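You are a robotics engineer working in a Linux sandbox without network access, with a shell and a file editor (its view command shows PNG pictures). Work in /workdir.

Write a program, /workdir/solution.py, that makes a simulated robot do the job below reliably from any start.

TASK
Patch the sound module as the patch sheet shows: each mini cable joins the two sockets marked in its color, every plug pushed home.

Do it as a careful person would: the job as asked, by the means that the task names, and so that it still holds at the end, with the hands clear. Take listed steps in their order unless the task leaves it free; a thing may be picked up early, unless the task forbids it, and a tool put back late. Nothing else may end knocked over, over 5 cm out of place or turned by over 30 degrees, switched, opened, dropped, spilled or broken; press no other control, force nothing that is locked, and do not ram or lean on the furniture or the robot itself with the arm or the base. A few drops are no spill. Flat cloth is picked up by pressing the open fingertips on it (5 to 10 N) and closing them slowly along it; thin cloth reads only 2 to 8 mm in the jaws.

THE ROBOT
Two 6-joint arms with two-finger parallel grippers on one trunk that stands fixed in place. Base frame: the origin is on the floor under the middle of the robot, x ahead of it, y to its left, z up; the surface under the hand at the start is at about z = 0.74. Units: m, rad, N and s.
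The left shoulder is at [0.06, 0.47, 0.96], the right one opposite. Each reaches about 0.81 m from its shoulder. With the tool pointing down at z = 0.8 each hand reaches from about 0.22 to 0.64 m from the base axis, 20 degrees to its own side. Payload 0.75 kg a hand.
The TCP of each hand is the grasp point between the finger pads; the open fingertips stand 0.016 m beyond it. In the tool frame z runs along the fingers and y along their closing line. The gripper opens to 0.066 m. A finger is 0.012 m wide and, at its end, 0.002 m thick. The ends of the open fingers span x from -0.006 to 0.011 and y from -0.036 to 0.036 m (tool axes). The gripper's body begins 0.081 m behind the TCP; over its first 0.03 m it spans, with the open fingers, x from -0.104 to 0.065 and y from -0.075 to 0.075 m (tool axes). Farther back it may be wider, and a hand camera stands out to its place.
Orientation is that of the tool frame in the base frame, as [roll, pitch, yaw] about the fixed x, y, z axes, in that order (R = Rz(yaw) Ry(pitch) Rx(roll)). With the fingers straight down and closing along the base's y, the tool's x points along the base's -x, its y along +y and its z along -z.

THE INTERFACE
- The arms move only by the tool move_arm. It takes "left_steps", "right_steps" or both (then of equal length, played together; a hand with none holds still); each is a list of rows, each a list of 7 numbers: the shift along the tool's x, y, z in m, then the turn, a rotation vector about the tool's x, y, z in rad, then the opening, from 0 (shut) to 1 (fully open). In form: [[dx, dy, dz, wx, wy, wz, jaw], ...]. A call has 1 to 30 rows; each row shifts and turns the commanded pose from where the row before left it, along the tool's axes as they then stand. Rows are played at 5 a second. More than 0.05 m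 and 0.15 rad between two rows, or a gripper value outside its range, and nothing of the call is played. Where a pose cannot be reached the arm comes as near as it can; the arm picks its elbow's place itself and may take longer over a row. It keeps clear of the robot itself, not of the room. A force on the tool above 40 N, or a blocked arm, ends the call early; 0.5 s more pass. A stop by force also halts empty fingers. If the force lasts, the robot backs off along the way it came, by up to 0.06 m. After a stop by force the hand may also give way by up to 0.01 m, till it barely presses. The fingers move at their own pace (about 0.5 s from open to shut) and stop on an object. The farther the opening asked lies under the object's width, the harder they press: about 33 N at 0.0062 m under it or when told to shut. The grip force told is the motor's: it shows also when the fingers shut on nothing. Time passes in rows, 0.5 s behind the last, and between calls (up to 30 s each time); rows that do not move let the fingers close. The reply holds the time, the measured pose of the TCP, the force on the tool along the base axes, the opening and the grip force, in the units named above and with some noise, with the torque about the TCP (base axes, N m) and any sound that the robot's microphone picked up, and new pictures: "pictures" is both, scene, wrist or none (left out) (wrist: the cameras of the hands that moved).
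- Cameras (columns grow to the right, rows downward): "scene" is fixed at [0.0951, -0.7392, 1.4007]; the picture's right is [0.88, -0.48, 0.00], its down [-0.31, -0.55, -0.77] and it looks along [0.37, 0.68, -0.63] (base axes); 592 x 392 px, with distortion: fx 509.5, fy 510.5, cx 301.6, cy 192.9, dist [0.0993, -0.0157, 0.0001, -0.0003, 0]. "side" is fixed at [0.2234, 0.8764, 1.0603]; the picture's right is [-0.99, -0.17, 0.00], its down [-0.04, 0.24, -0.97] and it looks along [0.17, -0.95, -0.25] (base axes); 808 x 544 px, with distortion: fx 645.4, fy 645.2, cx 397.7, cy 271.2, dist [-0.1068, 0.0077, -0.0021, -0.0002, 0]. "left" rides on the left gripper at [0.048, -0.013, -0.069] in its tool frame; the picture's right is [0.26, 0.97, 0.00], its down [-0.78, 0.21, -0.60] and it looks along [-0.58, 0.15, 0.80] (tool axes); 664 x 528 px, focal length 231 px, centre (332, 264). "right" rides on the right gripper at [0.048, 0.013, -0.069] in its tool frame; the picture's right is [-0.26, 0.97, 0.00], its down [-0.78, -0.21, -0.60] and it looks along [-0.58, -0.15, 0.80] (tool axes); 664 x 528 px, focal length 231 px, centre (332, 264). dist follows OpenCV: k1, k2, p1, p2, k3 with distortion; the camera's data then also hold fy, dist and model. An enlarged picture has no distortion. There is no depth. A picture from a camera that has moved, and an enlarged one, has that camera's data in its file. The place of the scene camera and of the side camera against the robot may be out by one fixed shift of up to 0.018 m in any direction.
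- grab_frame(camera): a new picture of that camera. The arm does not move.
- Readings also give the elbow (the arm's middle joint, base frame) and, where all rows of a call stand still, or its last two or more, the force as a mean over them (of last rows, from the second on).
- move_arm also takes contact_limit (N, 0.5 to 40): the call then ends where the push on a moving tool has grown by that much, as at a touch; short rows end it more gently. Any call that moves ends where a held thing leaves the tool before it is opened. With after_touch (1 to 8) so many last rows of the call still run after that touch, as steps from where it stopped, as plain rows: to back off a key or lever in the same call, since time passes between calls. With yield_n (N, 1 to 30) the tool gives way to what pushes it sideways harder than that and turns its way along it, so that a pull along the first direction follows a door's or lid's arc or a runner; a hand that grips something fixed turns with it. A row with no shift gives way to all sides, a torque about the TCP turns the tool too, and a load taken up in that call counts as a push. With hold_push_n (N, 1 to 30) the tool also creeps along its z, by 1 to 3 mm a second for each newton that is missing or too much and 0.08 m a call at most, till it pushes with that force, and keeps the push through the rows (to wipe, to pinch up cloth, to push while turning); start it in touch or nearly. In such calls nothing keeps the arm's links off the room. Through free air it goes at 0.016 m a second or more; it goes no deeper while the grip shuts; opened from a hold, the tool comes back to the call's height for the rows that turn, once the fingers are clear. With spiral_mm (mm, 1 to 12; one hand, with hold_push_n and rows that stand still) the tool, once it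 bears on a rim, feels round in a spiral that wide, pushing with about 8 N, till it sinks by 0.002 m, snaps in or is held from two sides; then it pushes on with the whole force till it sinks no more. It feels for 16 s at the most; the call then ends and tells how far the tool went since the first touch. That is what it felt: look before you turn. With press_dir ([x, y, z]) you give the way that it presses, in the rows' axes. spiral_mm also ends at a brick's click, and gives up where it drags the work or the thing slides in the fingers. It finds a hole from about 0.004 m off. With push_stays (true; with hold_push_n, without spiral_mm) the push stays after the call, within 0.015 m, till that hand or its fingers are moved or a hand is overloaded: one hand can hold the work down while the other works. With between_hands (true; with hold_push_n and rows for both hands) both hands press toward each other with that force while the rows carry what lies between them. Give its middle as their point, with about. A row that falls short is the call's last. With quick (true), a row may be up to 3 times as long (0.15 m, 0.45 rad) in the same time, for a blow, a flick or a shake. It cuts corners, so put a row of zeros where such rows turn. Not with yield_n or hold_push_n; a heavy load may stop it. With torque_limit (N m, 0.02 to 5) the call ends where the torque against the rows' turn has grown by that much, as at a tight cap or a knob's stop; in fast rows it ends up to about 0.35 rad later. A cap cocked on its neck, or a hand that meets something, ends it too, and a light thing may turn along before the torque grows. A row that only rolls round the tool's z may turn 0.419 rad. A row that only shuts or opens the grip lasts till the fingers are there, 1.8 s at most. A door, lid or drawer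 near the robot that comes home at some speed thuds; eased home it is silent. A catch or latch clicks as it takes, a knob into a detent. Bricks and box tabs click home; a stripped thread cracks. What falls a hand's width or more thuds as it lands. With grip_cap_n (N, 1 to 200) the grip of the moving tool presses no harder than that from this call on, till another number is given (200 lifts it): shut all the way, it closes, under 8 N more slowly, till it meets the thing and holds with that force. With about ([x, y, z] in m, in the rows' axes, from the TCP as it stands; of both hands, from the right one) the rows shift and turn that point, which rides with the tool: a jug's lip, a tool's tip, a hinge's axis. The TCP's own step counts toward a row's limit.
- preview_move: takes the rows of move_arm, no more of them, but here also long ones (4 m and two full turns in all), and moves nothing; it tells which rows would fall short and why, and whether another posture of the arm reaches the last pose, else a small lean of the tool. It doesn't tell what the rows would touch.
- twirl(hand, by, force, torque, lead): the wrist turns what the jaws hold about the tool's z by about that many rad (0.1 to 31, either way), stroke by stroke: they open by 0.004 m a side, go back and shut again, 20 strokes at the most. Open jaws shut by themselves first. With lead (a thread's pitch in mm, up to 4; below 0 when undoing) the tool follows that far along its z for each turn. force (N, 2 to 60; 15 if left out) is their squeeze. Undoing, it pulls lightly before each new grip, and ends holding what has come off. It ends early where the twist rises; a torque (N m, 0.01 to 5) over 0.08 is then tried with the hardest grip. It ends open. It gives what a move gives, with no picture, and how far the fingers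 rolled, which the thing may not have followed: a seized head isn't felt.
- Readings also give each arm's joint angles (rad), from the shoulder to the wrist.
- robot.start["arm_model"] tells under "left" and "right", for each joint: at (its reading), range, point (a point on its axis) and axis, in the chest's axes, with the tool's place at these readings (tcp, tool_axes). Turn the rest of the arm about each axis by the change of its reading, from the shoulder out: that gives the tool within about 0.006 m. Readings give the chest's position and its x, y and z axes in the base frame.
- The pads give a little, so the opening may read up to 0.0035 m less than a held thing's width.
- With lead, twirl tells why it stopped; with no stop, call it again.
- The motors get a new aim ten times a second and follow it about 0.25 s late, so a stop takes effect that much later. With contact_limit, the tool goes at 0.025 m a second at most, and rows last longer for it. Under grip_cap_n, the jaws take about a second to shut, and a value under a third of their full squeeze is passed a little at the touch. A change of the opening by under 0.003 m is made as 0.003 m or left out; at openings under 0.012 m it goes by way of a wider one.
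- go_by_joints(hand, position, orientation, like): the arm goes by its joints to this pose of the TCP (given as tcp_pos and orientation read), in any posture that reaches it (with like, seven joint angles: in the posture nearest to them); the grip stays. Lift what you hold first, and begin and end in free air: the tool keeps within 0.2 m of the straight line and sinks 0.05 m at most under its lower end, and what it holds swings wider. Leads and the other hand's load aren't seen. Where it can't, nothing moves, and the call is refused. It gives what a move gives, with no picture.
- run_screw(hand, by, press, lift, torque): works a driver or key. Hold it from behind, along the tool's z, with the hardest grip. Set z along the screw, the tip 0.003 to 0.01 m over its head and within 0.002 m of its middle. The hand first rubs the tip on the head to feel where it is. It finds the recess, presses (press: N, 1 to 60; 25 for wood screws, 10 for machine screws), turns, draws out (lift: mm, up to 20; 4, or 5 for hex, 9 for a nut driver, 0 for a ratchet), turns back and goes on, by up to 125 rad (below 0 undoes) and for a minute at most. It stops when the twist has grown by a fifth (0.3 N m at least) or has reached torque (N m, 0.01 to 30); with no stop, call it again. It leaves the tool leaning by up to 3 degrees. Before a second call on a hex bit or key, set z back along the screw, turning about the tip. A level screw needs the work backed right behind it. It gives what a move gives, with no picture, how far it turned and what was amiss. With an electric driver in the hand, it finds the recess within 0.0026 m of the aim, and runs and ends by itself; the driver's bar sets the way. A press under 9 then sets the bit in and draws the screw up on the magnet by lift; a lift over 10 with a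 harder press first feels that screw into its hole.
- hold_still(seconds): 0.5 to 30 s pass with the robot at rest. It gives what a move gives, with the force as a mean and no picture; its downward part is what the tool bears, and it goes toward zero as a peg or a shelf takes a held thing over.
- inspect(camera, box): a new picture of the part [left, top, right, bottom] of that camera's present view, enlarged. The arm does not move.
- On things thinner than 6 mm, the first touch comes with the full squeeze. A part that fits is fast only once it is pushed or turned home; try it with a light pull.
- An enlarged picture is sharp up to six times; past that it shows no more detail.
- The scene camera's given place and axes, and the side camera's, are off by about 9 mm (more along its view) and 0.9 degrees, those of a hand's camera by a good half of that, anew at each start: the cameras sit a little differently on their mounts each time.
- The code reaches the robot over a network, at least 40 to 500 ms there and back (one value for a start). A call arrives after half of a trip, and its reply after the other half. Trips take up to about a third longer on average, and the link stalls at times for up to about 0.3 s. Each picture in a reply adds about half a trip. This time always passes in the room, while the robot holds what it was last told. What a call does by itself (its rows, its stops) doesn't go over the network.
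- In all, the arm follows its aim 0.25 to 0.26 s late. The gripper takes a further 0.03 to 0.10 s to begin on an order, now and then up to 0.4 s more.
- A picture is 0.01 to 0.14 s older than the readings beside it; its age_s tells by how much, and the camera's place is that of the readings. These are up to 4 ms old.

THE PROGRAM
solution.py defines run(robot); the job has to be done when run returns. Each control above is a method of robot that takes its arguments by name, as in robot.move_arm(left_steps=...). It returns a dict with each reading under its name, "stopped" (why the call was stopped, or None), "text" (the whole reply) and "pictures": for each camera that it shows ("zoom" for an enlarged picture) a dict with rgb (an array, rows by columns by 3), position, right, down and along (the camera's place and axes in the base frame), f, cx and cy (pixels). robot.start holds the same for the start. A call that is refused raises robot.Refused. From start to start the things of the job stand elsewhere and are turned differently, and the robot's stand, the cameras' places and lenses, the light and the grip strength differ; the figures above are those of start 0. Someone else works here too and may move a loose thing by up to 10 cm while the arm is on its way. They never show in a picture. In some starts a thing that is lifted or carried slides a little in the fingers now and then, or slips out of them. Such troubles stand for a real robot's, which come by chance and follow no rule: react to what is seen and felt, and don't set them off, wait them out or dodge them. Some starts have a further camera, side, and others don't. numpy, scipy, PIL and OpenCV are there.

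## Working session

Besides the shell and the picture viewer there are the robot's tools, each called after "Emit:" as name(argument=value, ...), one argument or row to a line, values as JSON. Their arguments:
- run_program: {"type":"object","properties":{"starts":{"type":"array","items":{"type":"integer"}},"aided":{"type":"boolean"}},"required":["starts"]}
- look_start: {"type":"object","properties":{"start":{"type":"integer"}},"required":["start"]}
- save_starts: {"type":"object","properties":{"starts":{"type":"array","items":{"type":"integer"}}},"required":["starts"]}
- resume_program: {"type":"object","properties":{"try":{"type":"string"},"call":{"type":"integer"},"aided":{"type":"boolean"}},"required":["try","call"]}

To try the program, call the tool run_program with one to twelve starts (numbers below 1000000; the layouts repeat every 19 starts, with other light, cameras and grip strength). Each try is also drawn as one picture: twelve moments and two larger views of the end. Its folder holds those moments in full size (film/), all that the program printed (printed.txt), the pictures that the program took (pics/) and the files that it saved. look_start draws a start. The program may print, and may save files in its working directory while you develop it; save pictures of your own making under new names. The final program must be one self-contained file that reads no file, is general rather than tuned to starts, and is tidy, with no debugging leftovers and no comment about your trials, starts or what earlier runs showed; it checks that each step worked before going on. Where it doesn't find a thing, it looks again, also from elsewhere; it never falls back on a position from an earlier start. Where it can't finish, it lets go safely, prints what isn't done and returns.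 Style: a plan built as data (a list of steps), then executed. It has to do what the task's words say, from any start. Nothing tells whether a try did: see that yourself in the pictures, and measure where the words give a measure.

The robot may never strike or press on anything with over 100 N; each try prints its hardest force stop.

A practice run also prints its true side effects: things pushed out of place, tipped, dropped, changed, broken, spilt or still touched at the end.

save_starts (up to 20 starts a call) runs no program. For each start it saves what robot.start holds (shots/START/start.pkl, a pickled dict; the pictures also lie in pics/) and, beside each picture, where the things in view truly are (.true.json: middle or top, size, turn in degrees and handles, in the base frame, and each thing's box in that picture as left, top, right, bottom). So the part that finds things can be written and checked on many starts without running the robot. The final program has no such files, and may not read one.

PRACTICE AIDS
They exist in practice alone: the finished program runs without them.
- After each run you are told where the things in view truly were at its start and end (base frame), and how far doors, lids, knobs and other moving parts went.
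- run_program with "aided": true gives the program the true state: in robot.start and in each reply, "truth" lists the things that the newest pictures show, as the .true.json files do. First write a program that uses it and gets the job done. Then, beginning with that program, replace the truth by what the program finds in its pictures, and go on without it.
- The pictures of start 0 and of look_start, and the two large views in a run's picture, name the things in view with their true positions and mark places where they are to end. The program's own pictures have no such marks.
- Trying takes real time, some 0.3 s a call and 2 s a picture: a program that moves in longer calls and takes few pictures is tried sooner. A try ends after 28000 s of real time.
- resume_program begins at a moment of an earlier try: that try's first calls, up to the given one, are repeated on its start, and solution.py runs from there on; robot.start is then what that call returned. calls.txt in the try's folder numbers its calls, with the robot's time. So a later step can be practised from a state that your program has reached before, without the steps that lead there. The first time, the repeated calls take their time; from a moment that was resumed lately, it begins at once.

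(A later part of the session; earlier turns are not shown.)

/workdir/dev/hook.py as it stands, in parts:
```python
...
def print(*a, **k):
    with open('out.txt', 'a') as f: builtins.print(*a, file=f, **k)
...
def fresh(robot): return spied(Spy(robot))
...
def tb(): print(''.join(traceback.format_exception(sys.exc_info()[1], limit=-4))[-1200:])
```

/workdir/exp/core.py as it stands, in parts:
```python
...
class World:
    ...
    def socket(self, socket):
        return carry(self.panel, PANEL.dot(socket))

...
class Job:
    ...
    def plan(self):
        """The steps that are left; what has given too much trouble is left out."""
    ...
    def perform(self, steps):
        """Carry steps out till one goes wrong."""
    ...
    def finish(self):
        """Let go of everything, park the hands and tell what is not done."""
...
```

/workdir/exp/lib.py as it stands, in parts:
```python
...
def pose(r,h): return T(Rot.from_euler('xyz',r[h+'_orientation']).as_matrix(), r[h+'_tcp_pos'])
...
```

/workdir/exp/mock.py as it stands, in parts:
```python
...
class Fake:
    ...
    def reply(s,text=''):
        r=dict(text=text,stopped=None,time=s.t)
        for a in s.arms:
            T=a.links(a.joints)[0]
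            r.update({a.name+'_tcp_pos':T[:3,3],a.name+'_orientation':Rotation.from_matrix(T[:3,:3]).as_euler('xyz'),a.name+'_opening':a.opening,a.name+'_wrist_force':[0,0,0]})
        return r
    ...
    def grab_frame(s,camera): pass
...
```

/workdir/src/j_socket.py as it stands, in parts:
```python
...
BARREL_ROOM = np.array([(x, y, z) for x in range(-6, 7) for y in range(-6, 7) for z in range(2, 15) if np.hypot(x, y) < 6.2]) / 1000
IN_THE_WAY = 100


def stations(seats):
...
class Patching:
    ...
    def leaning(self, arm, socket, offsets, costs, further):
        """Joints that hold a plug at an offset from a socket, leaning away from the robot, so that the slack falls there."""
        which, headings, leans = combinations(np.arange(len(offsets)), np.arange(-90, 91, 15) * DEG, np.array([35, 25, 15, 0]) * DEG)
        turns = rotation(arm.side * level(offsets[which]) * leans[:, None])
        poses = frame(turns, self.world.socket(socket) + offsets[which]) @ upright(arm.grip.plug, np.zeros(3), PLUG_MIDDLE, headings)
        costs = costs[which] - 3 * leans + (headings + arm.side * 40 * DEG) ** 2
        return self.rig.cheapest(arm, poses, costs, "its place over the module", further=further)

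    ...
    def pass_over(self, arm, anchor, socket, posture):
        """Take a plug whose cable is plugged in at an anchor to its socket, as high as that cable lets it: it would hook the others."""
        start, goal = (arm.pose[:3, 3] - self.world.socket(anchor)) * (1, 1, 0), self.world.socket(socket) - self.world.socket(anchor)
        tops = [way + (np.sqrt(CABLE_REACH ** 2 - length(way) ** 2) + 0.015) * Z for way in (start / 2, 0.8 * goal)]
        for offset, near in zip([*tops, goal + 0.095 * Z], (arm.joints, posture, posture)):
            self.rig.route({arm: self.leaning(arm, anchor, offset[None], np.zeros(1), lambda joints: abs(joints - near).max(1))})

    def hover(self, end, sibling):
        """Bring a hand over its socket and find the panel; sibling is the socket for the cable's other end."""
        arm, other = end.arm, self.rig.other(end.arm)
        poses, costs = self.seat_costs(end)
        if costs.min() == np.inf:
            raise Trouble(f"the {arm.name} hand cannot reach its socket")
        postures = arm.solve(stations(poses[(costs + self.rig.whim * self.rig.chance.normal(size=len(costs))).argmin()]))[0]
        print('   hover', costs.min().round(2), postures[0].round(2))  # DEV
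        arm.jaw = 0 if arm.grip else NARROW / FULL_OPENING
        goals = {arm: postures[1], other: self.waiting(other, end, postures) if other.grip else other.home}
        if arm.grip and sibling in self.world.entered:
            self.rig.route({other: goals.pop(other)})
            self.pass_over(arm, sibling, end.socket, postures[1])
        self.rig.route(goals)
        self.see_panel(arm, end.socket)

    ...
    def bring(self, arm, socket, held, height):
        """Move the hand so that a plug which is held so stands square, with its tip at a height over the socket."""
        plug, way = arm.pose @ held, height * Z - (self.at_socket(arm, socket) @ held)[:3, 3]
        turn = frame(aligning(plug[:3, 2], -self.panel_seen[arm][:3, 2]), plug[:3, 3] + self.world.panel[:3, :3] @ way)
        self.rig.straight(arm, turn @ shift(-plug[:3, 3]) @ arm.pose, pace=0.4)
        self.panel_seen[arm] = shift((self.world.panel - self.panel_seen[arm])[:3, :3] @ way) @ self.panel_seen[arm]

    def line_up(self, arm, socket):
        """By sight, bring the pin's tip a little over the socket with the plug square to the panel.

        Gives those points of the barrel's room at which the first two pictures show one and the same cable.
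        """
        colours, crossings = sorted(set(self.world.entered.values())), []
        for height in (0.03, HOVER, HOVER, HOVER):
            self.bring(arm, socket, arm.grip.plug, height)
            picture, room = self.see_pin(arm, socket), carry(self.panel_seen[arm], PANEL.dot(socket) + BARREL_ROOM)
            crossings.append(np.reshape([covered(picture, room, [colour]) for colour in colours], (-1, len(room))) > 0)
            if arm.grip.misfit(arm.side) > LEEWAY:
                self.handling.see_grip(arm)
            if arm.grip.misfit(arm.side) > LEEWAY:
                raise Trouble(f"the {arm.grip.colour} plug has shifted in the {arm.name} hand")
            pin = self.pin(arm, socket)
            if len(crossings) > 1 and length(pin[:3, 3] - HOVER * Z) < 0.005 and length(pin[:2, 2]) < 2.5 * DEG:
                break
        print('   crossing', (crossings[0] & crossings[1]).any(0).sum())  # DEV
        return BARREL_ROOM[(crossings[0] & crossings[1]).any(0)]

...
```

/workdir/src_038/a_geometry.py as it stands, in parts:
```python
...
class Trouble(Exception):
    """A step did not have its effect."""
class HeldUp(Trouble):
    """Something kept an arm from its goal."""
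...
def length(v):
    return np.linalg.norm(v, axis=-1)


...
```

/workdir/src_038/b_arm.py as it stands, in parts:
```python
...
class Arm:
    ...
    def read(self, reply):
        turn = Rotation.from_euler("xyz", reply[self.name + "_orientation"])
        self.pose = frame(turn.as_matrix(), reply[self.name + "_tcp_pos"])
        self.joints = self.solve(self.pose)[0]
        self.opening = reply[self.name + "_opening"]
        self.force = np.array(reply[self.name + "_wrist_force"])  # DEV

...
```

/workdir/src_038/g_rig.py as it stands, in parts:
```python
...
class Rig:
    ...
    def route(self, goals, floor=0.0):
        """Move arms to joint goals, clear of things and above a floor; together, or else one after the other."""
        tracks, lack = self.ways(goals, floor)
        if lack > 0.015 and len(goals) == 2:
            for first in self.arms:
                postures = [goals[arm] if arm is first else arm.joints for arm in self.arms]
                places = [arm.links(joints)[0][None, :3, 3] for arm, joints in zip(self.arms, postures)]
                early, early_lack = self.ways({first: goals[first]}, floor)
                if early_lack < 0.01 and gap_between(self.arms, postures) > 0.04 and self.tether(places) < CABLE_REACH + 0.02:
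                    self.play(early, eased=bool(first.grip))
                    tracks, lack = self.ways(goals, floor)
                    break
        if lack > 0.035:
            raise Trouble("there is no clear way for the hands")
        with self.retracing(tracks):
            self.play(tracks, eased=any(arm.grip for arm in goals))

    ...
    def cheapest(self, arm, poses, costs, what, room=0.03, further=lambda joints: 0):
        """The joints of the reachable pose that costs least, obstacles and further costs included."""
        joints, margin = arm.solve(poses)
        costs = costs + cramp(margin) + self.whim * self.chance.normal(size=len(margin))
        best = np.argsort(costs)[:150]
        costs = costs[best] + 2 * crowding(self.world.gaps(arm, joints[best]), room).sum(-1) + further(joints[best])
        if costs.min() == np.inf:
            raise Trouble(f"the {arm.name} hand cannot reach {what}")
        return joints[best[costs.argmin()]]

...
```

```bash
cd /workdir; cat src/k_job.py src/l_run.py src/f_world.py; cat dev/d1.py dev/d4.py; cat exp/mall.sh; sed -n 1,40p src/a_geometry.py
```

```text
# -------------------------------------------------------------------- the job

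Step = collections.namedtuple("Step", "subject action arguments", defaults=[()])
PATIENCE, TIME_LIMIT = 15, 2000


class Job:
    """Builds the plan from the present state of things, and anew after every trouble."""

    def __init__(self, robot):
        self.world = World()
        self.rig = Rig(robot, self.world)
        self.arms = self.rig.arms
        self.survey = Survey(self.rig)
        self.handling = Handling(self.rig, self.survey)
        self.patching = Patching(self.rig, self.handling)
        self.troubles = collections.Counter()
        self.mishaps = Trouble, robot.Refused, ValueError, cv2.error  # the last two come of fits that degenerate

    def cable_steps(self, colour):
        """The steps that are left for one cable."""
        handling, patching = self.handling, self.patching
        ends = patching.open_ends(colour)
        loose = [end for end in ends if end.socket not in self.world.entered]
        held = any(arm.grip.colour == colour for arm in self.rig.holders())
        steps = [Step(colour, patching.plug_in, [colour])] * (len(ends) - len(loose))
        if len(loose) == 2:
            if not held:
                steps += [Step(colour, handling.pick_up, [colour])]
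            if not (held and all(map(patching.ready, loose))):
                steps += [Step(colour, patching.take_ends, [colour])]
        elif loose and not (held and patching.ready(*loose)):
            steps += [Step(colour, handling.put_down)] * held + [Step(colour, patching.pick_last, [colour])]
        return steps + [Step(colour, patching.plug_in, [colour])] * len(loose)

    def plan(self):
        """The steps that are left; what has given too much trouble is left out."""
        if not self.patching.order:
            steps = [Step("survey", action) for action in
                     (self.survey.find_module, self.survey.read_sheet, self.survey.find_cables, self.patching.choose_order)]
        else:
            steps = [step for colour in self.patching.order for step in self.cable_steps(colour)]
            steps += [Step("check", self.patching.look_over)] * (self.patching.looked_over != self.world.seated)
        return [step for step in steps if self.troubles[step.subject] < PATIENCE and self.rig.time < TIME_LIMIT]

    def recover(self, subject, trouble):
        """Get the hands clear of whatever went wrong, and see what they still hold; now and then, begin the cable anew."""
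        if isinstance(trouble, HeldUp) and [arm.grip.socket for arm in self.rig.holders()] == [None, None]:
            # The cable between the hands has caught on one of them.
            self.handling.let_go(min(self.arms, key=lambda arm: arm.pose[2, 3]))
        for arm in self.arms:
            low = arm.pose[2, 3] < PANEL_Z + 0.07
            hooked = isinstance(trouble, HeldUp) and self.world.among_cables(arm.pose[:3, 3])
            if arm.grip and arm.grip.socket in self.world.seated:
                arm.grip = None
            if arm.grip and not arm.grip.socket:
                if low:
                    self.rig.straight(arm, shift(0.04 * Z) @ arm.pose, pace=0.35)
                self.rig.set_jaw(arm, 0, grip_cap_n=200)
                self.handling.see_grip(arm)
            elif not arm.grip and (low or hooked or arm.jaw == 0 or self.rig.other(arm).grip):
                self.rig.set_jaw(arm, np.clip(NARROW, arm.opening, arm.opening + 0.013), grip_cap_n=200)
                self.rig.withdraw(arm, 0.06)
            if hooked and not (arm.grip and arm.grip.socket):
                self.rig.lift_out(arm)
        count = self.troubles[subject]
        if count >= PATIENCE or (count % 4 == 0 and subject not in self.world.entered.values()):
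            self.handling.put_down()
        if self.patching.order and not self.rig.holders():
            self.survey.check_module()

    def perform(self, steps):
        """Carry steps out till one goes wrong."""
        for step in steps:
            self.rig.whim = 0.3 * min(self.troubles[step.subject], 4)
            try:
                step.action(*step.arguments)
            except self.mishaps as trouble:
                print(f"{step.subject}: {trouble}")
                isinstance(trouble, Trouble) or tb()  # DEV
                self.troubles[step.subject] += 1
                for _ in range(3):
                    with contextlib.suppress(*self.mishaps):
                        return self.recover(step.subject, trouble)
                return

    def finish(self):
        """Let go of everything, park the hands and tell what is not done."""
        self.perform([Step("parking", self.handling.put_down)])
        for arm in self.arms:
            arm.grip, arm.jaw = None, 1.0
        self.perform([Step("parking", self.rig.route, ({arm: arm.home for arm in self.arms},))])
        if not self.world.wiring:
            print("Not done: the module and its patch sheet could not be made out.")
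        for colour, sockets in self.world.wiring.items():
            if not all(socket in self.world.seated for socket in sockets):
                print(f"Not done: the {colour} cable is not patched.")


def run(robot):
    job = Job(robot)
    while plan := job.plan():
        job.perform(plan)
    job.finish()


# ------------------------------------------------------------------ obstacles

# The robot's deck and the arms' bases, as poses and half sizes.
BODY = [(shift((0, 0, 0.735)), (0.17, 0.65, 0.1))] + [(shift((0.06, y, 0.92)), (0.08, 0.08, 0.09)) for y in (-0.47, 0.47)]
MODULE_MIDDLE, MODULE_HALF = np.array([(-0.009, 0, -0.025), (0.092, 0.166, 0.025)])


class World:
    """What is known of the room: boxes for the arms to keep clear of."""

    def __init__(self):
        self.panel = self.sheet = None
        self.wiring = {}  # for each colour, the two sockets that it is to join
        self.entered = {}  # for each socket that has a pin in it, the plug's colour
        self.seated = set()  # the sockets whose plugs are pushed home
        self.hanging = None  # a box round the cable that hangs from a hand, while the other one is after it

    def place_panel(self, sightings):
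        turn = np.mean([rotation_vector(panel)[2] for panel in sightings])
        self.panel = frame(about(Z, turn), [*np.mean(sightings, 0)[:2, 3], PANEL_Z])

    def forget(self, socket):
        """Note that a socket is empty again."""
        del self.entered[socket]
        self.seated.discard(socket)

    def socket(self, socket):
        return carry(self.panel, PANEL.dot(socket))

    def over_module(self, places, margin):
        return (abs(carry(inverse(self.panel), places)[..., :2] - MODULE_MIDDLE[:2]) < MODULE_HALF[:2] + margin).all(-1)

    def among_cables(self, place):
        """Whether a place is within the loops of cable that stand over the module."""
        return bool(self.seated) and place[2] < PANEL_Z + 0.19 and self.over_module(place, 0.08)

    def plug_box(self, socket):
        return frame(self.panel[:3, :3], self.socket(socket) + 0.024 * Z), (0.005, 0.005, 0.024)

    def boxes(self, standing=None):
        """Poses and half sizes: the table, the robot's body, the module, its plugs and the sheet."""
        boxes = [(shift((0.7, 0, TABLE_Z - 0.1)), (0.6, 1.5, 0.1))] + BODY
        if self.panel is not None:
            boxes += [(self.panel @ shift(MODULE_MIDDLE), MODULE_HALF),
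                      (self.panel @ shift((0.052, 0.048, 0.009)), (0.011, 0.083, 0.009))]
            boxes += [self.plug_box(socket) for socket in (self.entered if standing is None else standing)]
        if self.sheet is not None:
            half = (SHEET_TOP - SHEET_FOOT) / 2
            boxes.append((self.sheet @ shift((SHEET_FOOT + half, 0, -0.1)), (half + 0.01, SHEET_SIDE + 0.015, 0.11)))
        return boxes

    def gaps(self, arm, joints, opening=None, boxes=None):
        """For each posture, the arm's gap to each box (last axis); negative where they overlap."""
        centres, radii = arm.spheres(joints, opening)
        gaps = []
        for pose, half in boxes or self.boxes():
            beyond = abs((centres - pose[:3, 3]) @ pose[:3, :3]) - half
            gaps.append((length(beyond.clip(0)) + beyond.max(-1).clip(None, 0) - radii).min(-1))
        return np.stack(gaps, -1)


def box_along(a, b, radius):
    return frame(aligning(Z, unit(b - a)), (a + b) / 2), (radius, radius, length(b - a) / 2)


def crowding(gaps, room):
    """A cost that grows as gaps fall below room, and steeply where things overlap."""
    return (1 - gaps / room).clip(0) ** 2 + 300 * (-0.003 - gaps).clip(0)


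def gap_between(arms, postures):
    """The least gap between the two arms, for each pair of postures."""
    (a, a_radii), (b, b_radii) = (arm.spheres(joints) for arm, joints in zip(arms, postures))
    return (length(a[..., :, None, :] - b[..., None, :, :]) - a_radii[:, None] - b_radii).min((-1, -2))


def shortfall(gaps, wanted):
    """How far gaps along a way fall below what is wanted, or below what its two ends have."""
    return max(0, (np.minimum(wanted, np.minimum(gaps[0], gaps[-1])) - gaps).max())
def run(robot):
    job = fresh(robot)
    try:
        while (plan := job.plan()) and job.troubles.total() < 20:
            job.perform(plan)
        job.finish()
    except Exception: tb()
def run(robot):
    number = int(os.getcwd().rsplit('start', 1)[1])
    job = fresh(robot)
    P, rig = job.patching, job.rig
    try:
        while not P.order and (plan := job.plan()):
            job.perform(plan)
        if number < 4000:
            P.order = ('yellow', 'blue'); hover = P.hover; done = []
            def my_hover(end, sibling):
                if end.arm.grip and end.arm.grip.colour == 'blue' and sibling in job.world.seated and not done:
                    done.append(1); arm = end.arm
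                    rig.route({rig.other(arm): rig.other(arm).home})
                    place = job.world.socket((2, 2)) * 0.5 + job.world.socket((2, 3)) * 0.5 + (0.01, 0, 0.075)
                    print('   TEST from', arm.name, arm.pose[:3, 3].round(3), 'to', place.round(3))
                    rig.straight(arm, shift((place - arm.pose[:3, 3]) * (1, 1, 0) + 0.03 * Z) @ arm.pose)
                    rig.straight(arm, shift(place - arm.pose[:3, 3]) @ arm.pose)
                    rig.robot.grab_frame(camera='scene')
                    goal = job.world.socket((0, 3)) + (-0.04, -0.02, 0.075)
                    try: rig.straight(arm, shift(goal - arm.pose[:3, 3]) @ arm.pose)
                    finally: rig.robot.grab_frame(camera='scene'); print('   TEST at', arm.pose[:3, 3].round(3), arm.force)
                return hover(end, sibling)
            P.hover = my_hover
        else:
            P.order = ('green',); drive = P.drive
            def my_drive(arm, socket, depth, force):
                weak = arm.name == 'right' and force > 10
                return drive(arm, socket, AT_SPRING if weak else depth, 3 if weak else force) or weak
            P.drive = my_drive
        while (plan := job.plan()) and job.troubles.total() < 6:
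            job.perform(plan)
        job.finish()
    except Exception: tb()
#!/bin/bash
cd /workdir/exp
python3 mock.py 0 1 2 3 4 5 6 7 8 9 "$@" > /tmp/m1.txt 2>&1 & python3 mock.py 10 11 12 13 14 15 16 17 18 "$@" > /tmp/m2.txt 2>&1; wait
cat /tmp/m1.txt /tmp/m2.txt | cut -c1-${W:-400} | sed -E "s/np.float64//g; s/'//g" | head -${N:-70}
import collections
import contextlib
import functools
import itertools
import re

import cv2
import numpy as np
from scipy.spatial.transform import Rotation

HANDS = ("left", "right")
OTHER = {"left": "right", "right": "left"}
SIDE = {"left": 1, "right": -1}
X, Y, Z = np.eye(3)
DEG = np.pi / 180


class Trouble(Exception):
    """A step did not have its effect."""


class HeldUp(Trouble):
    """Something kept an arm from its goal."""


# ------------------------------------------------------------------ geometry

def length(v):
    return np.linalg.norm(v, axis=-1)


def unit(v):
    return v / np.maximum(length(v), 1e-12)[..., None]


def frame(rotation=np.eye(3), position=(0, 0, 0)):
    """A 4 x 4 pose, or a stack of them."""
    stack = np.broadcast_shapes(np.shape(rotation)[:-2], np.shape(position)[:-1])
    pose = np.zeros(stack + (4, 4))
    pose[..., :3, :3], pose[..., :3, 3], pose[..., 3, 3] = rotation, position, 1
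```

```bash
cd /workdir; python3 - <<'E'
import re
def sub(path, old, new, n=1):
    s=open(path).read(); assert s.count(old)>=1, (path, old); open(path,'w').write(s.replace(old,new) if n==0 else s.replace(old,new,n))
sub('src/a_geometry.py','''class HeldUp(Trouble):
    """Something kept an arm from its goal."""
''','''class HeldUp(Trouble):
    """Something kept an arm from its goal."""


class OutOfReach(Trouble):
    """An arm has no posture for a goal, or no way to it."""
''')
sub('src/g_rig.py','raise Trouble("there is no clear way for the hands")','raise OutOfReach("there is no clear way for the hands")')
sub('src/g_rig.py','raise Trouble(f"the {arm.name} hand cannot reach {what}")','raise OutOfReach(f"the {arm.name} hand cannot reach {what}")')
sub('src/b_arm.py','''np.array(reply[self.name + "_wrist_force"])  # DEV''','''np.array(reply[self.name + "_wrist_force"])''')
sub('src/j_socket.py','''        for offset, near in zip([*tops, goal + 0.095 * Z], (arm.joints, posture, posture)):
            self.rig.route({arm: self.leaning(arm, anchor, offset[None], np.zeros(1), lambda joints: abs(joints - near).max(1))})
''','''        for top, near in zip([*tops, goal + 0.095 * Z], (arm.joints, posture, posture)):
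            offsets = np.linspace(top, goal + 0.095 * Z, 4)
            with contextlib.suppress(OutOfReach):
                self.rig.route({arm: self.leaning(arm, anchor, offsets, 2 * np.arange(4), lambda joints: abs(joints - near).max(1))})
                print('   pass', (arm.pose[:3, 3] - self.world.socket(anchor)).round(3), top.round(3), arm.force)  # DEV
''')
sub('src/j_socket.py','''        if arm.grip and sibling in self.world.entered:
''','''        if arm.grip and sibling in self.world.entered and len(self.world.entered) > 1:
''')
sub('src/j_socket.py','''            self.bring(arm, socket, arm.grip.plug, height)
            picture, room''','''            self.bring(arm, socket, arm.grip.plug, height)
            if length(arm.force[:2]) > SNAG * (1 + self.rig.whim):
                raise HeldUp(f"the {arm.name} hand has caught on a cable")
            picture, room''')
sub('src/j_socket.py','''IN_THE_WAY = 100
''','''IN_THE_WAY = 100
SNAG = 18  # a sideways force on a hand in the open that the joints' friction does not account for
''')
E
grep -n "def leaning" -B1 -A8 src/j_socket.py; cat build.py; sed -n 1,200p exp/mock.py
```

```text
132-
133:    def leaning(self, arm, socket, offsets, costs, further):
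134-        """Joints that hold a plug at an offset from a socket, leaning away from the robot, so that the slack falls there."""
135-        which, headings, leans = combinations(np.arange(len(offsets)), np.arange(-90, 91, 15) * DEG, np.array([35, 25, 15, 0]) * DEG)
136-        turns = rotation(arm.side * level(offsets[which]) * leans[:, None])
137-        poses = frame(turns, self.world.socket(socket) + offsets[which]) @ upright(arm.grip.plug, np.zeros(3), PLUG_MIDDLE, headings)
138-        costs = costs[which] - 3 * leans + (headings + arm.side * 40 * DEG) ** 2
139-        return self.rig.cheapest(arm, poses, costs, "its place over the module", further=further)
140-
141-    def waiting(self, arm, end, postures):
import sys,glob
parts=sorted(glob.glob('/workdir/src/[a-z]_*.py'))
code=''.join(open(p).read() for p in parts)
open('/workdir/exp/core.py','w').write(code)
if len(sys.argv)>1:
    if sys.argv[1]=='final': code=''.join(l for l in code.splitlines(True) if '# DEV' not in l)
    else: code+='\n\n'+open('/workdir/dev/hook.py').read()+open(sys.argv[1]).read()
    compile(code,'solution.py','exec')
    open('/workdir/solution.py','w').write(code)
import sys; sys.path.insert(0,'/workdir/exp')
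import core, pickle, time, traceback, numpy as np
from core import *
np.set_printoptions(precision=3, suppress=True, linewidth=190)
LAY=pickle.load(open('/workdir/exp/lay.pkl','rb'))
WIRING={'green':[(1,1),(1,2)],'yellow':[(1,0),(1,3)],'red':[(0,3),(2,4)],'purple':[(0,1),(1,4)],'blue':[(0,4),(2,5)],'orange':[(0,2),(1,5)]}
V='-v' in sys.argv; BAND='-b' in sys.argv
core.print=(lambda *a,**k: print(*a)) if V else (lambda *a,**k: print('    !',*a) if not str(a[0]).startswith(' ') else None)
class Fake:
    class Refused(Exception): pass
    def __init__(s,n):
        s.start=pickle.load(open(f'/workdir/shots/{n}/start.pkl','rb')); s.arms=[Arm(h,s.start) for h in HANDS]
        s.cmd={a.name:a.pose.copy() for a in s.arms}; s.t=0; s.job=None; s.worst={}; s.step=''; s.times={}; s.info=None; s.band=None; s.needs={}
    def tick(s,dt): s.t+=dt; s.times[s.step.split()[0]]=s.times.get(s.step.split()[0],0)+dt
    def reply(s,text=''):
        r=dict(text=text,stopped=None,time=s.t)
        for a in s.arms:
            T=a.links(a.joints)[0]
            r.update({a.name+'_tcp_pos':T[:3,3],a.name+'_orientation':Rotation.from_matrix(T[:3,:3]).as_euler('xyz'),a.name+'_opening':a.opening,a.name+'_wrist_force':[0,0,0]})
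        return r
    def note(s,k,v):
        if v<s.worst.get(k,(9,))[0]: s.worst[k]=(round(float(v),3),s.step,s.info)
    def move_arm(s,**kw):
        n=max(len(kw.get(a.name+'_steps',[])) for a in s.arms); assert 1<=n<=30,n
        pressing=sys._getframe(2).f_code.co_name=='press'
        for i in range(n):
            for a in s.arms:
                if a.name+'_steps' in kw:
                    row=np.array(kw[a.name+'_steps'][i]); assert length(row[:3])<=.05 and length(row[3:6])<=.15 and 0<=row[6]<=1,(row,s.step)
                    s.cmd[a.name]=s.cmd[a.name]@frame(rotation(row[3:6]),row[:3]); q,m=a.solve(s.cmd[a.name])
                    a.joints=np.clip(a.joints,q-a.play(q),q+a.play(q)); a.opening=row[6]*.066 or .0095
                    s.info=(a.name,[sys._getframe(k).f_code.co_name for k in (2,3,4)],i,n,q.round(2).tolist()); s.note('margin',m)
                    if not pressing and s.job.world.panel is not None:
                        g=s.job.world.gaps(a,a.joints)
                        if 'pick' not in s.step or 'swivel' in s.info[1]: s.note('table',g[0])
                        s.note('deck',g[1:4].min()); s.note('module',g[4:6].min())
                        if len(g)>7: s.note('plugs',g[6:-1].min() if a.opening<.02 else 1)
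                        if len(g)>6: s.note('sheet',g[-1])
            s.note('arms',gap_between(s.arms,[a.joints for a in s.arms]))
            s.band_step()
        s.tick(n/5+0.8)
        if '-s' in sys.argv and pressing and n==7 and sys._getframe(4).f_code.co_name=='snaps_in':
            e=sys._getframe(4).f_locals['end']
            if e.socket in ((1,2),(2,5),(1,0)) and s.__dict__.setdefault('weak',{}).setdefault(e.socket,e.arm.name)==e.arm.name and s.job.patching.pushes[e.arm,e.socket]<4:
                print('      weak',e.arm.name,e.socket,round(e.cost,1),round(s.job.patching.end(s.job.rig.other(e.arm),e.socket).cost,1)) if sys._getframe(3).f_locals['force']==30 else 0
                return s.reply('out of reach row 7')
        return s.reply('snap' if pressing and n==7 and sys._getframe(4).f_code.co_name=='snaps_in' and sys._getframe(3).f_locals['force']>10 else '')
    def band_step(s):
        J=s.job; G=[a.grip for a in J.arms]; col=[g.colour for g in G if g]
        if not col or not BAND: s.band=None; return
        plugs=[]
        for a,g in zip(s.arms,G):
            if g: plugs.append(a.links(a.joints)[0]@g.plug)
            else:
                k=[k for k in J.world.seated if J.world.entered[k]==col[0]]
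                if not k: s.band=None; return
                plugs.append(plug_frame(J.world.socket(k[0]),-Z,PIN))
        E=np.array([on_axis(p,PLUG_END+.012) for p in plugs]); S=[a.spheres(a.joints) for a in s.arms]
        C=np.vstack([c for c,r in S]); R=np.hstack([r for c,r in S])+.001
        if s.band is None: s.band=np.linspace(E[0],E[1],40); s.prev=(E,C)
        E0,C0=s.prev; n=int(max(abs(C-C0).max(),abs(E-E0).max())/.002)+2; B=s.band
        for f in np.linspace(0,1,n+1)[1:]:
            c=C0+(C-C0)*f; B[[0,-1]]=E0+(E-E0)*f
            for it in range(3):
                for _ in range(2): B[1:-1]=(B[:-2]+B[2:]+B[1:-1])/3
                d=B[1:-1,None]-c; l=length(d); B[1:-1]+=(d/l[...,None]*(R-l).clip(0)[...,None]).sum(1)
            w=np.r_[0,np.cumsum(length(np.diff(B,axis=0)))]; B=np.transpose([np.interp(np.linspace(0,w[-1],40),w,x) for x in B.T])
        s.band=B; s.prev=(E,C); need=w[-1]+.024; s.needs.setdefault(s.step,[]).append(round(need*1000))
        if not (s.info[1][1]=='straight' and s.info[1][2]=='take_hanging'): s.note('-need',-need)
    def grab_frame(s,camera): pass
    def hold_still(s,seconds): s.tick(seconds+.3); return s.reply()
class Pic:
    def __init__(s,pose): s.pose=pose
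    def shows(s,p): return np.ones(p.shape[:-1],bool)
    def likeness(s,c): return np.zeros((8,8),np.float32)
    def clear(s,p): return np.zeros(p.shape[:-1],bool)
    def pixel(s,p): return p[...,:2]*0
def trial(n,seed=0):
    rng=np.random.default_rng(n+100*seed); L=LAY[n]; robot=Fake(n); job=robot.job=Job(robot)
    def look(arm,target=None,size=0):
        robot.tick(.4)
        if target is not None:
            px=arm.lens.pixel(carry(inverse(arm.pose@arm.mount),target)); robot.note('view',min(px.min(),(arm.lens.size-px).min())/1000)
        return Pic(arm.pose@arm.mount)
    job.rig.look=look
    PANEL.find=lambda p,g,s,m=(): inverse(p.pose)@L['panel']; PANEL.last=(0,0,0); core.find_mount=lambda p,m,o: m; core.warm_cast=lambda *a: 0
    def read_sheet():
        guess=frame(about(Y,-SHEET_SLOPE),job.world.panel[:3,3]+(0.22,0,0.135)); job.world.sheet=guess@shift(0.04*Z)
        arm=sorted(job.arms,key=lambda arm:-arm.side*guess[1,3])[0]; other=job.rig.other(arm)
        job.rig.route({arm:job.survey.view(arm,guess[:3,3],0.36,60*DEG),other:other.home}); job.world.sheet=L['sheet']; job.world.wiring=WIRING
    job.survey.read_sheet=read_sheet
    lying={c:[plug_frame(np.array(p),about(Z,np.radians(y-90))[:,0],0.025) for p,y in v.items()] for c,v in L['plugs'].items()}
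    for c in WIRING: lying.setdefault(c,[plug_frame(np.array([.38,-.4,.745]),-X,.025)])
    hang={}
    def plugs_in(picture,colour,plane,spread,*a):
        holders=[a for a in job.arms if a.grip]
        if holders:
            if 0 not in hang or length(hang[0][:3,2]-plane[:3,0])>1e-3: hang[0]=plug_frame(plane[:3,3]+rng.normal(size=3)*(.025,.025,.005)*(1 if spread>.05 else .4),unit(-Z+rng.normal(size=3)*.12),PLUG_MIDDLE)
            return [hang[0]]
        return [p for p in lying[colour] if length(on_axis(p,PLUG_MIDDLE)[:2]-plane[:2,3])<spread+.01]
    core.plugs_in=plugs_in
    def fit_grip(arm,picture):
        g=arm.grip
        if not hasattr(g,'seen'):
            g.seen=1
            if sys._getframe(3).f_code.co_name=='press_rear': g.plug=Hold(rng.uniform(57,63)*DEG,rng.uniform(.024,.029),rng.uniform(.002,.005)).plug()
            else: g.plug=plug_frame(on_axis(g.plug,.033),unit(g.plug[:3,2]+(.03,0,-.03)+rng.normal(size=3)*(.03,.1,.03)),.033+rng.normal()*.0015)
        return True
    core.fit_grip=lambda arm,picture: (fit_grip(arm,picture),setattr(arm.grip,'unseen',0))[0]; core.fit_plug=lambda picture,likeness,plug,*a: (plug,1)
    for name in ('take_standing','swivel','lift','take_hanging','hover','spread','enter','push_home','put_down','resting'):
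        for o in (job.handling,job.patching):
            if hasattr(o,name):
                def wrap(f,name=name):
                    def g(*a):
                        before=robot.step
                        robot.step=' '.join([name+('.pick' if name in ('swivel','put_down') else ''),(before+' -').split()[1]]+[f'{e.arm.name[0]}{e.socket}{round(float(e.hold.angle)/DEG)}' for e in a[:1] if isinstance(e,End)])
                        if V: print(robot.step)
                        try: return f(*a)
                        finally: robot.step=before
                    return g
                setattr(o,name,wrap(getattr(o,name)))
    if '-f' in sys.argv:
        done=set(); H=job.handling; P=job.patching
        def once(k): return k not in done and not done.add(k)
        plug_in=P.plug_in; let_go=H.let_go; swivel=H.swivel; cs=list(WIRING); cs=cs[n%6:]+cs[:n%6]
        def my_plug_in(c):
            half=bool(set(WIRING[c])&job.world.seated); arm=job.rig.holders()[0]
            if c==cs[0] and half and once(c):
                at=arm.pose[:3,3]*(1,1,0)+(-.03,0,0); at[2]=.79 if job.world.over_module(at,0) else .745
                lying[c]=[plug_frame(at,about(Z,rng.uniform(0,6.3))[:,0],PLUG_MIDDLE)]; arm.opening=0; job.rig.check_grips()
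            if c==cs[1] and half and once(c): arm.grip.plug=Hold(72*DEG,.03,.004).plug(); raise Trouble('fault bad last')
            if c==cs[2] and once(c): job.troubles[c]+=3; raise Trouble('fault restart')
            return plug_in(c)
        my_plug_in.__name__='plug_in'; P.plug_in=my_plug_in
        def my_let_go(arm):
            if not arm.grip.socket and arm.pose[2,3]<.8:
                p=arm.pose@arm.grip.plug; lying[arm.grip.colour]=[plug_frame(on_axis(p,.03)*(1,1,0)+.745*Z,level(p[:3,2]),.03)]
            let_go(arm)
        H.let_go=my_let_go
        def my_swivel(arm,pose):
            swivel(arm,pose)
            if arm.grip.colour==cs[3] and once(cs[3]): arm.grip.plug=Hold(75*DEG,.03,.004).plug()
        H.swivel=my_swivel
    t0=time.process_time()
    def named(step):
        def f(*a):
            robot.step=f"{step.action.__name__} {step.subject} "+' '.join(f'{e.arm.name[0]}{e.socket}{round(float(e.hold.angle)/DEG)}' for e in a[:1] if isinstance(e,End))
            if V: print(robot.step)
            step.action(*a)
        return step._replace(action=f)
    while plan:=job.plan(): job.perform([named(s) for s in plan])
    robot.step='finish'; job.finish()
    print(n,'seated',len(job.world.seated),'t',round(robot.t),'cpu',round(time.process_time()-t0),dict(job.troubles),''.join(c[0] for c in job.patching.order))
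    lim=dict(margin=-.03,table=.005,deck=.01,module=.001,plugs=.003,sheet=.01,arms=.02,view=.03); lim["-need"]=-.28
    print('    ',{k:v for k,v in robot.worst.items() if v[0]<lim[k]})
    if V: print(*[f'{k} {v[::2]}' for k,v in robot.needs.items() if max(v)>275],sep='\n')
    return robot
Arm.give=lambda s,f: np.zeros(6)
if __name__=='__main__':
    for n in [int(a) for a in sys.argv[1:] if a.isdigit()] or range(19):
        try: r=trial(n)
        except Exception: print(n,traceback.format_exc(limit=-1)[-300:])
    print({k:round(v) for k,v in r.times.items()})
```

```bash
cd /workdir; python3 build.py; time N=80 W=260 exp/mall.sh
```

```text
0 seated 12 t 754 cpu 19 {} gyrpbo
     {table: (-0.015, swivel.pick green, (left, [play, straight, swivel], 0, 3, [-0.16, 0.84, 1.65, -1.23, 0.97, -0.81])), plugs: (-0.006, take_standing purple l(0, 1)48, (left, [set_jaw, shut, take_standing], 0, 1, [-1.04, 0.6, 1.82, 1
1 seated 12 t 756 cpu 20 {} gypbro
     {margin: (-0.037, take_standing purple l(0, 1)48, (left, [play, straight, bring], 2, 3, [-1.16, 0.64, 1.76, 1.88, 0.21, -2.08])), table: (-0.005, swivel.pick purple, (left, [play, straight, swivel], 0, 2, [-0.53, 0.75, 1.8, -0.8, 1
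2 seated 12 t 724 cpu 18 {} gyrpbo
     {table: (-0.005, swivel.pick yellow, (left, [play, straight, swivel], 0, 2, [0.15, 0.8, 1.68, -0.29, 1.52, -0.23])), plugs: (-0.006, take_standing red r(2, 4)48, (right, [set_jaw, shut, take_standing], 0, 1, [1.0, 0.7, 1.61, -1.37,
3 seated 12 t 730 cpu 15 {} gyrpbo
     {table: (-0.006, swivel.pick orange, (right, [play, straight, swivel], 0, 2, [0.05, 0.89, 1.47, 0.25, 1.65, 0.22])), plugs: (-0.006, take_standing red r(2, 4)48, (right, [set_jaw, shut, take_standing], 0, 1, [0.82, 0.9, 1.2, -0.98,
4 seated 12 t 733 cpu 15 {} gyrpbo
     {table: (-0.007, swivel.pick green, (left, [play, straight, swivel], 0, 2, [-0.08, 0.89, 1.47, -0.81, 1.36, -0.7])), module: (-0.001, push_home green l(1, 1)48, (left, [set_jaw, let_go, leave_standing], 0, 1, [-1.06, 0.64, 1.98, 1.
5 seated 12 t 755 cpu 18 {} gyrpbo
     {table: (-0.007, swivel.pick yellow, (left, [play, straight, swivel], 0, 2, [-0.03, 1.04, 1.15, -0.03, 1.85, -0.03])), plugs: (-0.006, take_standing red r(2, 4)48, (right, [set_jaw, shut, take_standing], 0, 1, [0.87, 1.0, 0.98, -0.
6 seated 12 t 738 cpu 20 {} gyrpbo
     {table: (-0.006, swivel.pick green, (left, [play, straight, swivel], 0, 2, [-0.22, 0.81, 1.67, -0.92, 1.21, -0.67])), plugs: (-0.005, take_standing orange r(1, 5)48, (right, [set_jaw, shut, take_standing], 0, 1, [0.49, 0.61, 1.8, 1
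7 seated 12 t 729 cpu 20 {} gyrpbo
     {table: (-0.006, swivel.pick orange, (right, [play, straight, swivel], 0, 2, [0.05, 0.89, 1.46, 0.25, 1.65, 0.22])), plugs: (-0.006, take_standing red r(2, 4)48, (right, [set_jaw, shut, take_standing], 0, 1, [0.86, 1.02, 0.95, -0.7
8 seated 12 t 720 cpu 19 {} gybrpo
     {table: (0.004, swivel.pick green, (left, [play, straight, swivel], 0, 2, [-0.41, 0.88, 1.45, -0.94, 1.15, -0.9])), plugs: (-0.006, take_standing yellow l(1, 0)48, (left, [set_jaw, shut, take_standing], 0, 1, [-1.12, 0.66, 1.7, 1.4
9 seated 12 t 760 cpu 16 {} gbyrpo
     {margin: (-0.038, enter purple l(0, 1)48, (left, [nudge, peck, enter], 6, 10, [-0.52, 0.44, 2.56, -2.12, 1.0, 2.99])), table: (-0.006, swivel.pick blue, (right, [play, straight, swivel], 0, 2, [0.57, 0.79, 1.73, 0.99, 1.15, 0.67]))
{find_module: 3, read_sheet: 3, find_cables: 4, pick_up: 73, swivel.pick: 80, lift: 69, take_hanging: 88, spread: 33, take_ends: 5, hover: 108, enter: 104, push_home: 156, take_standing: 29, look_over: 4, finish: 1}
10 seated 12 t 750 cpu 19 {} gyrpbo
     {table: (-0.007, swivel.pick purple, (left, [play, straight, swivel], 0, 2, [0.18, 0.9, 1.46, -0.64, 1.48, -0.57])), module: (-0.003, push_home green l(1, 1)48, (left, [set_jaw, let_go, leave_standing], 0, 1, [-1.0, 0.6, 2.1, 1.89,
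11 seated 12 t 705 cpu 20 {} gyrpbo
     {plugs: (-0.006, take_standing red r(2, 4)48, (right, [set_jaw, shut, take_standing], 0, 1, [0.95, 0.55, 1.93, -1.76, 0.43, 2.19]))}
12 seated 12 t 740 cpu 20 {} gybrpo
     {table: (-0.007, swivel.pick red, (right, [play, straight, swivel], 0, 2, [-0.23, 0.86, 1.55, 1.11, 1.07, 0.86])), plugs: (-0.006, take_standing red r(2, 4)52, (right, [set_jaw, shut, take_standing], 0, 1, [0.65, 0.6, 1.86, -2.13, 
13 seated 12 t 738 cpu 21 {} gyrpbo
     {table: (-0.007, swivel.pick purple, (left, [play, straight, swivel], 0, 2, [0.12, 0.92, 1.42, -0.84, 1.35, -0.75])), module: (-0.002, push_home red r(2, 4)48, (right, [set_jaw, let_go, leave_standing], 0, 1, [0.94, 0.83, 1.55, -1.
14 seated 12 t 753 cpu 21 {} gyrpbo
     {table: (-0.008, swivel.pick green, (left, [play, straight, swivel], 0, 2, [-0.26, 0.91, 1.43, -1.06, 1.12, -0.91])), module: (-0.0, push_home green l(1, 1)48, (left, [set_jaw, let_go, leave_standing], 0, 1, [-1.0, 0.8, 1.6, 1.85, 
15 seated 12 t 742 cpu 19 {} gyrpbo
     {table: (-0.005, swivel.pick purple, (left, [play, straight, swivel], 0, 2, [-0.18, 0.78, 1.75, -0.34, 1.47, -0.25])), plugs: (-0.006, take_standing red r(2, 4)48, (right, [set_jaw, shut, take_standing], 0, 1, [1.05, 0.7, 1.62, -1.
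16 seated 12 t 742 cpu 19 {} gyrpbo
     {table: (-0.007, swivel.pick yellow, (left, [play, straight, swivel], 0, 2, [-0.57, 0.88, 1.51, 0.73, 1.4, 0.62])), plugs: (-0.005, take_standing blue r(2, 5)48, (right, [set_jaw, shut, take_standing], 0, 1, [0.5, 0.68, 1.66, 1.38,
17 seated 12 t 764 cpu 15 {} gyrpbo
     {table: (-0.006, swivel.pick orange, (right, [play, straight, swivel], 0, 2, [0.05, 0.9, 1.46, 0.25, 1.65, 0.22])), module: (-0.001, push_home green l(1, 1)48, (left, [set_jaw, let_go, leave_standing], 0, 1, [-1.02, 0.56, 2.18, 1.8
18 seated 12 t 751 cpu 16 {} gyrpbo
     {table: (-0.007, swivel.pick purple, (left, [play, straight, swivel], 0, 2, [-0.13, 0.89, 1.49, -0.84, 1.32, -0.72])), plugs: (-0.005, take_standing orange r(1, 5)48, (right, [set_jaw, shut, take_standing], 0, 1, [0.43, 0.53, 1.96,
{find_module: 2, read_sheet: 2, find_cables: 4, pick_up: 71, swivel.pick: 79, lift: 78, take_hanging: 86, spread: 35, take_ends: 5, hover: 95, enter: 102, push_home: 159, take_standing: 29, look_over: 4, finish: 1}
real	3m5.498s
user	5m52.267s
sys	0m1.284s
```

```bash
cd /workdir; cat > dev/d4.py <<'E'
def run(robot):
    number = int(os.getcwd().rsplit('start', 1)[1])
    job = fresh(robot)
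    P, rig = job.patching, job.rig
    try:
        while not P.order and (plan := job.plan()):
            job.perform(plan)
        P.order = {5017: ('yellow', 'purple', 'blue'), 5005: ('yellow', 'blue', 'red')}.get(number, ('yellow', 'blue'))
        pass_over, route, lift_out = P.pass_over, rig.route, rig.lift_out
        def shown(*a, **k):
            route(*a, **k); rig.robot.grab_frame(camera='scene')
        def my_pass(*a):
            rig.robot.grab_frame(camera='scene')
            if number < 6000:
                rig.route = shown
                try: pass_over(*a)
                finally: rig.route = route
        def my_lift(arm):
            rig.robot.grab_frame(camera='scene'); lift_out(arm); rig.robot.grab_frame(camera='scene')
        P.pass_over, rig.lift_out = my_pass, my_lift
        while (plan := job.plan()) and job.troubles.total() < 6:
            job.perform(plan)
        job.finish()
    except Exception: tb()
E
python3 build.py dev/d4.py; cat dev/hook.py; python3 -c "print([n%19 for n in (5017,5005,5015,6005,6012,6003)])"
```

```text
import pickle, traceback, time, sys, os
np.set_printoptions(precision=4, suppress=True, linewidth=190)
import builtins
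def print(*a, **k):
    with open('out.txt', 'a') as f: builtins.print(*a, file=f, **k)
def snapshot(job):
    return dict(world=dict(vars(job.world)), lying=dict(job.survey.lying), order=job.patching.order, panel_seen={a.name: v for a, v in job.patching.panel_seen.items()}, dropped=dict(job.rig.dropped),
                arms=[{k: (dict(vars(v)) if k == 'grip' and v else v) for k, v in vars(a).items() if k != 'lens'} for a in job.arms])
LIMIT = 1400
class Spy:
    def __init__(s, robot, n=0, start=None):
        s.r, s.n, s.job, s.start, s.Refused, s.t, s.cpu = robot, n, None, start or robot.start, robot.Refused, 0, 0
        pickle.dump(s.start, open('start.pkl', 'wb'))
    def __getattr__(s, name):
        def f(**kw):
            s.n += 1
            if s.t > LIMIT: raise TimeoutError('dev limit')
            r = getattr(s.r, name)(**kw)
            if 'time' in r: s.t = r['time']
            if s.job:
                pickle.dump(dict(n=s.n, t=s.t, name=name, kw=kw, text=r['text'], truth=r.get('truth'), **snapshot(s.job)), open('log.pkl', 'ab'))
            for k, p in (r.get('pictures') or {}).items():
                pickle.dump(dict(p, n=s.n, cam=kw.get('camera', k), rgb=cv2.imencode('.jpg', p['rgb'][:, :, ::-1], [cv2.IMWRITE_JPEG_QUALITY, 95, cv2.IMWRITE_JPEG_SAMPLING_FACTOR, cv2.IMWRITE_JPEG_SAMPLING_FACTOR_444])[1].tobytes()), open('shots.pkl', 'ab'))
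            if 'heard' in r['text']: print('   HEARD', s.n, r['text'][r['text'].index('heard'):][:60].split('\n')[0])
            if 'out of reach' in r['text']: print('   SHORT', s.n, r['text'][r['text'].index('out of reach'):][45:150].split('\n')[0])
            if r.get('stopped'): print('   STOPPED', s.n, r['stopped'][:200])
            return r
        return f
def traced(obj, spy, names):
    for name in names:
        def wrap(f, name=name):
            def g(*a, **k):
                print(f'[{spy.n} t={spy.t:.0f} cpu={time.process_time():.0f} w={time.strftime("%H:%M:%S")}] {name}', *[(x.arm.name, x.socket, round(float(x.hold.angle) / DEG)) if isinstance(x, End) else getattr(x, 'name', x) for x in a[:1] if isinstance(x, (str, End, Arm))])
                if name == 'pick' and spy.job.world.seated: spy.grab_frame(camera='scene')
                return f(*a, **k)
            return g
        if hasattr(obj, name): setattr(obj, name, wrap(getattr(obj, name)))
STEPS = ['take_standing', 'pick', 'swivel', 'lift', 'take_hanging', 'hover', 'spread', 'enter', 'push_home', 'recover', 'finish', 'put_down', 'look_over', 'part']
def spied(spy):
    job = spy.job = Job(spy)
    for o in (job, job.handling, job.patching): traced(o, spy, STEPS)
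    return job
def fresh(robot): return spied(Spy(robot))
def resumed(robot, run, n):
    d = '/workdir/runs/' + run + '/'
    job = spied(Spy(robot, n, pickle.load(open(d + 'start.pkl', 'rb'))))
    f = open(d + 'log.pkl', 'rb'); out = open('log.pkl', 'ab')
    while True:
        try: e = pickle.load(f)
        except EOFError: break
        if e['n'] > n: break
        pickle.dump(e, out)
    out.close()
    vars(job.world).update(e['world']); job.survey.lying = e['lying']; job.patching.order = e['order']; job.patching.panel_seen = {a: e['panel_seen'][a.name] for a in job.arms if a.name in (e['panel_seen'] or {})}
    for a, v in zip(job.arms, e['arms']):
        vars(a).update(v)
        if a.grip: g = Grip(None, None); vars(g).update(a.grip); a.grip = g
        if 'left_tcp_pos' in robot.start: a.read(robot.start)
    return job
def tb(): print(''.join(traceback.format_exception(sys.exc_info()[1], limit=-4))[-1200:])
[1, 8, 18, 1, 8, 18]
```

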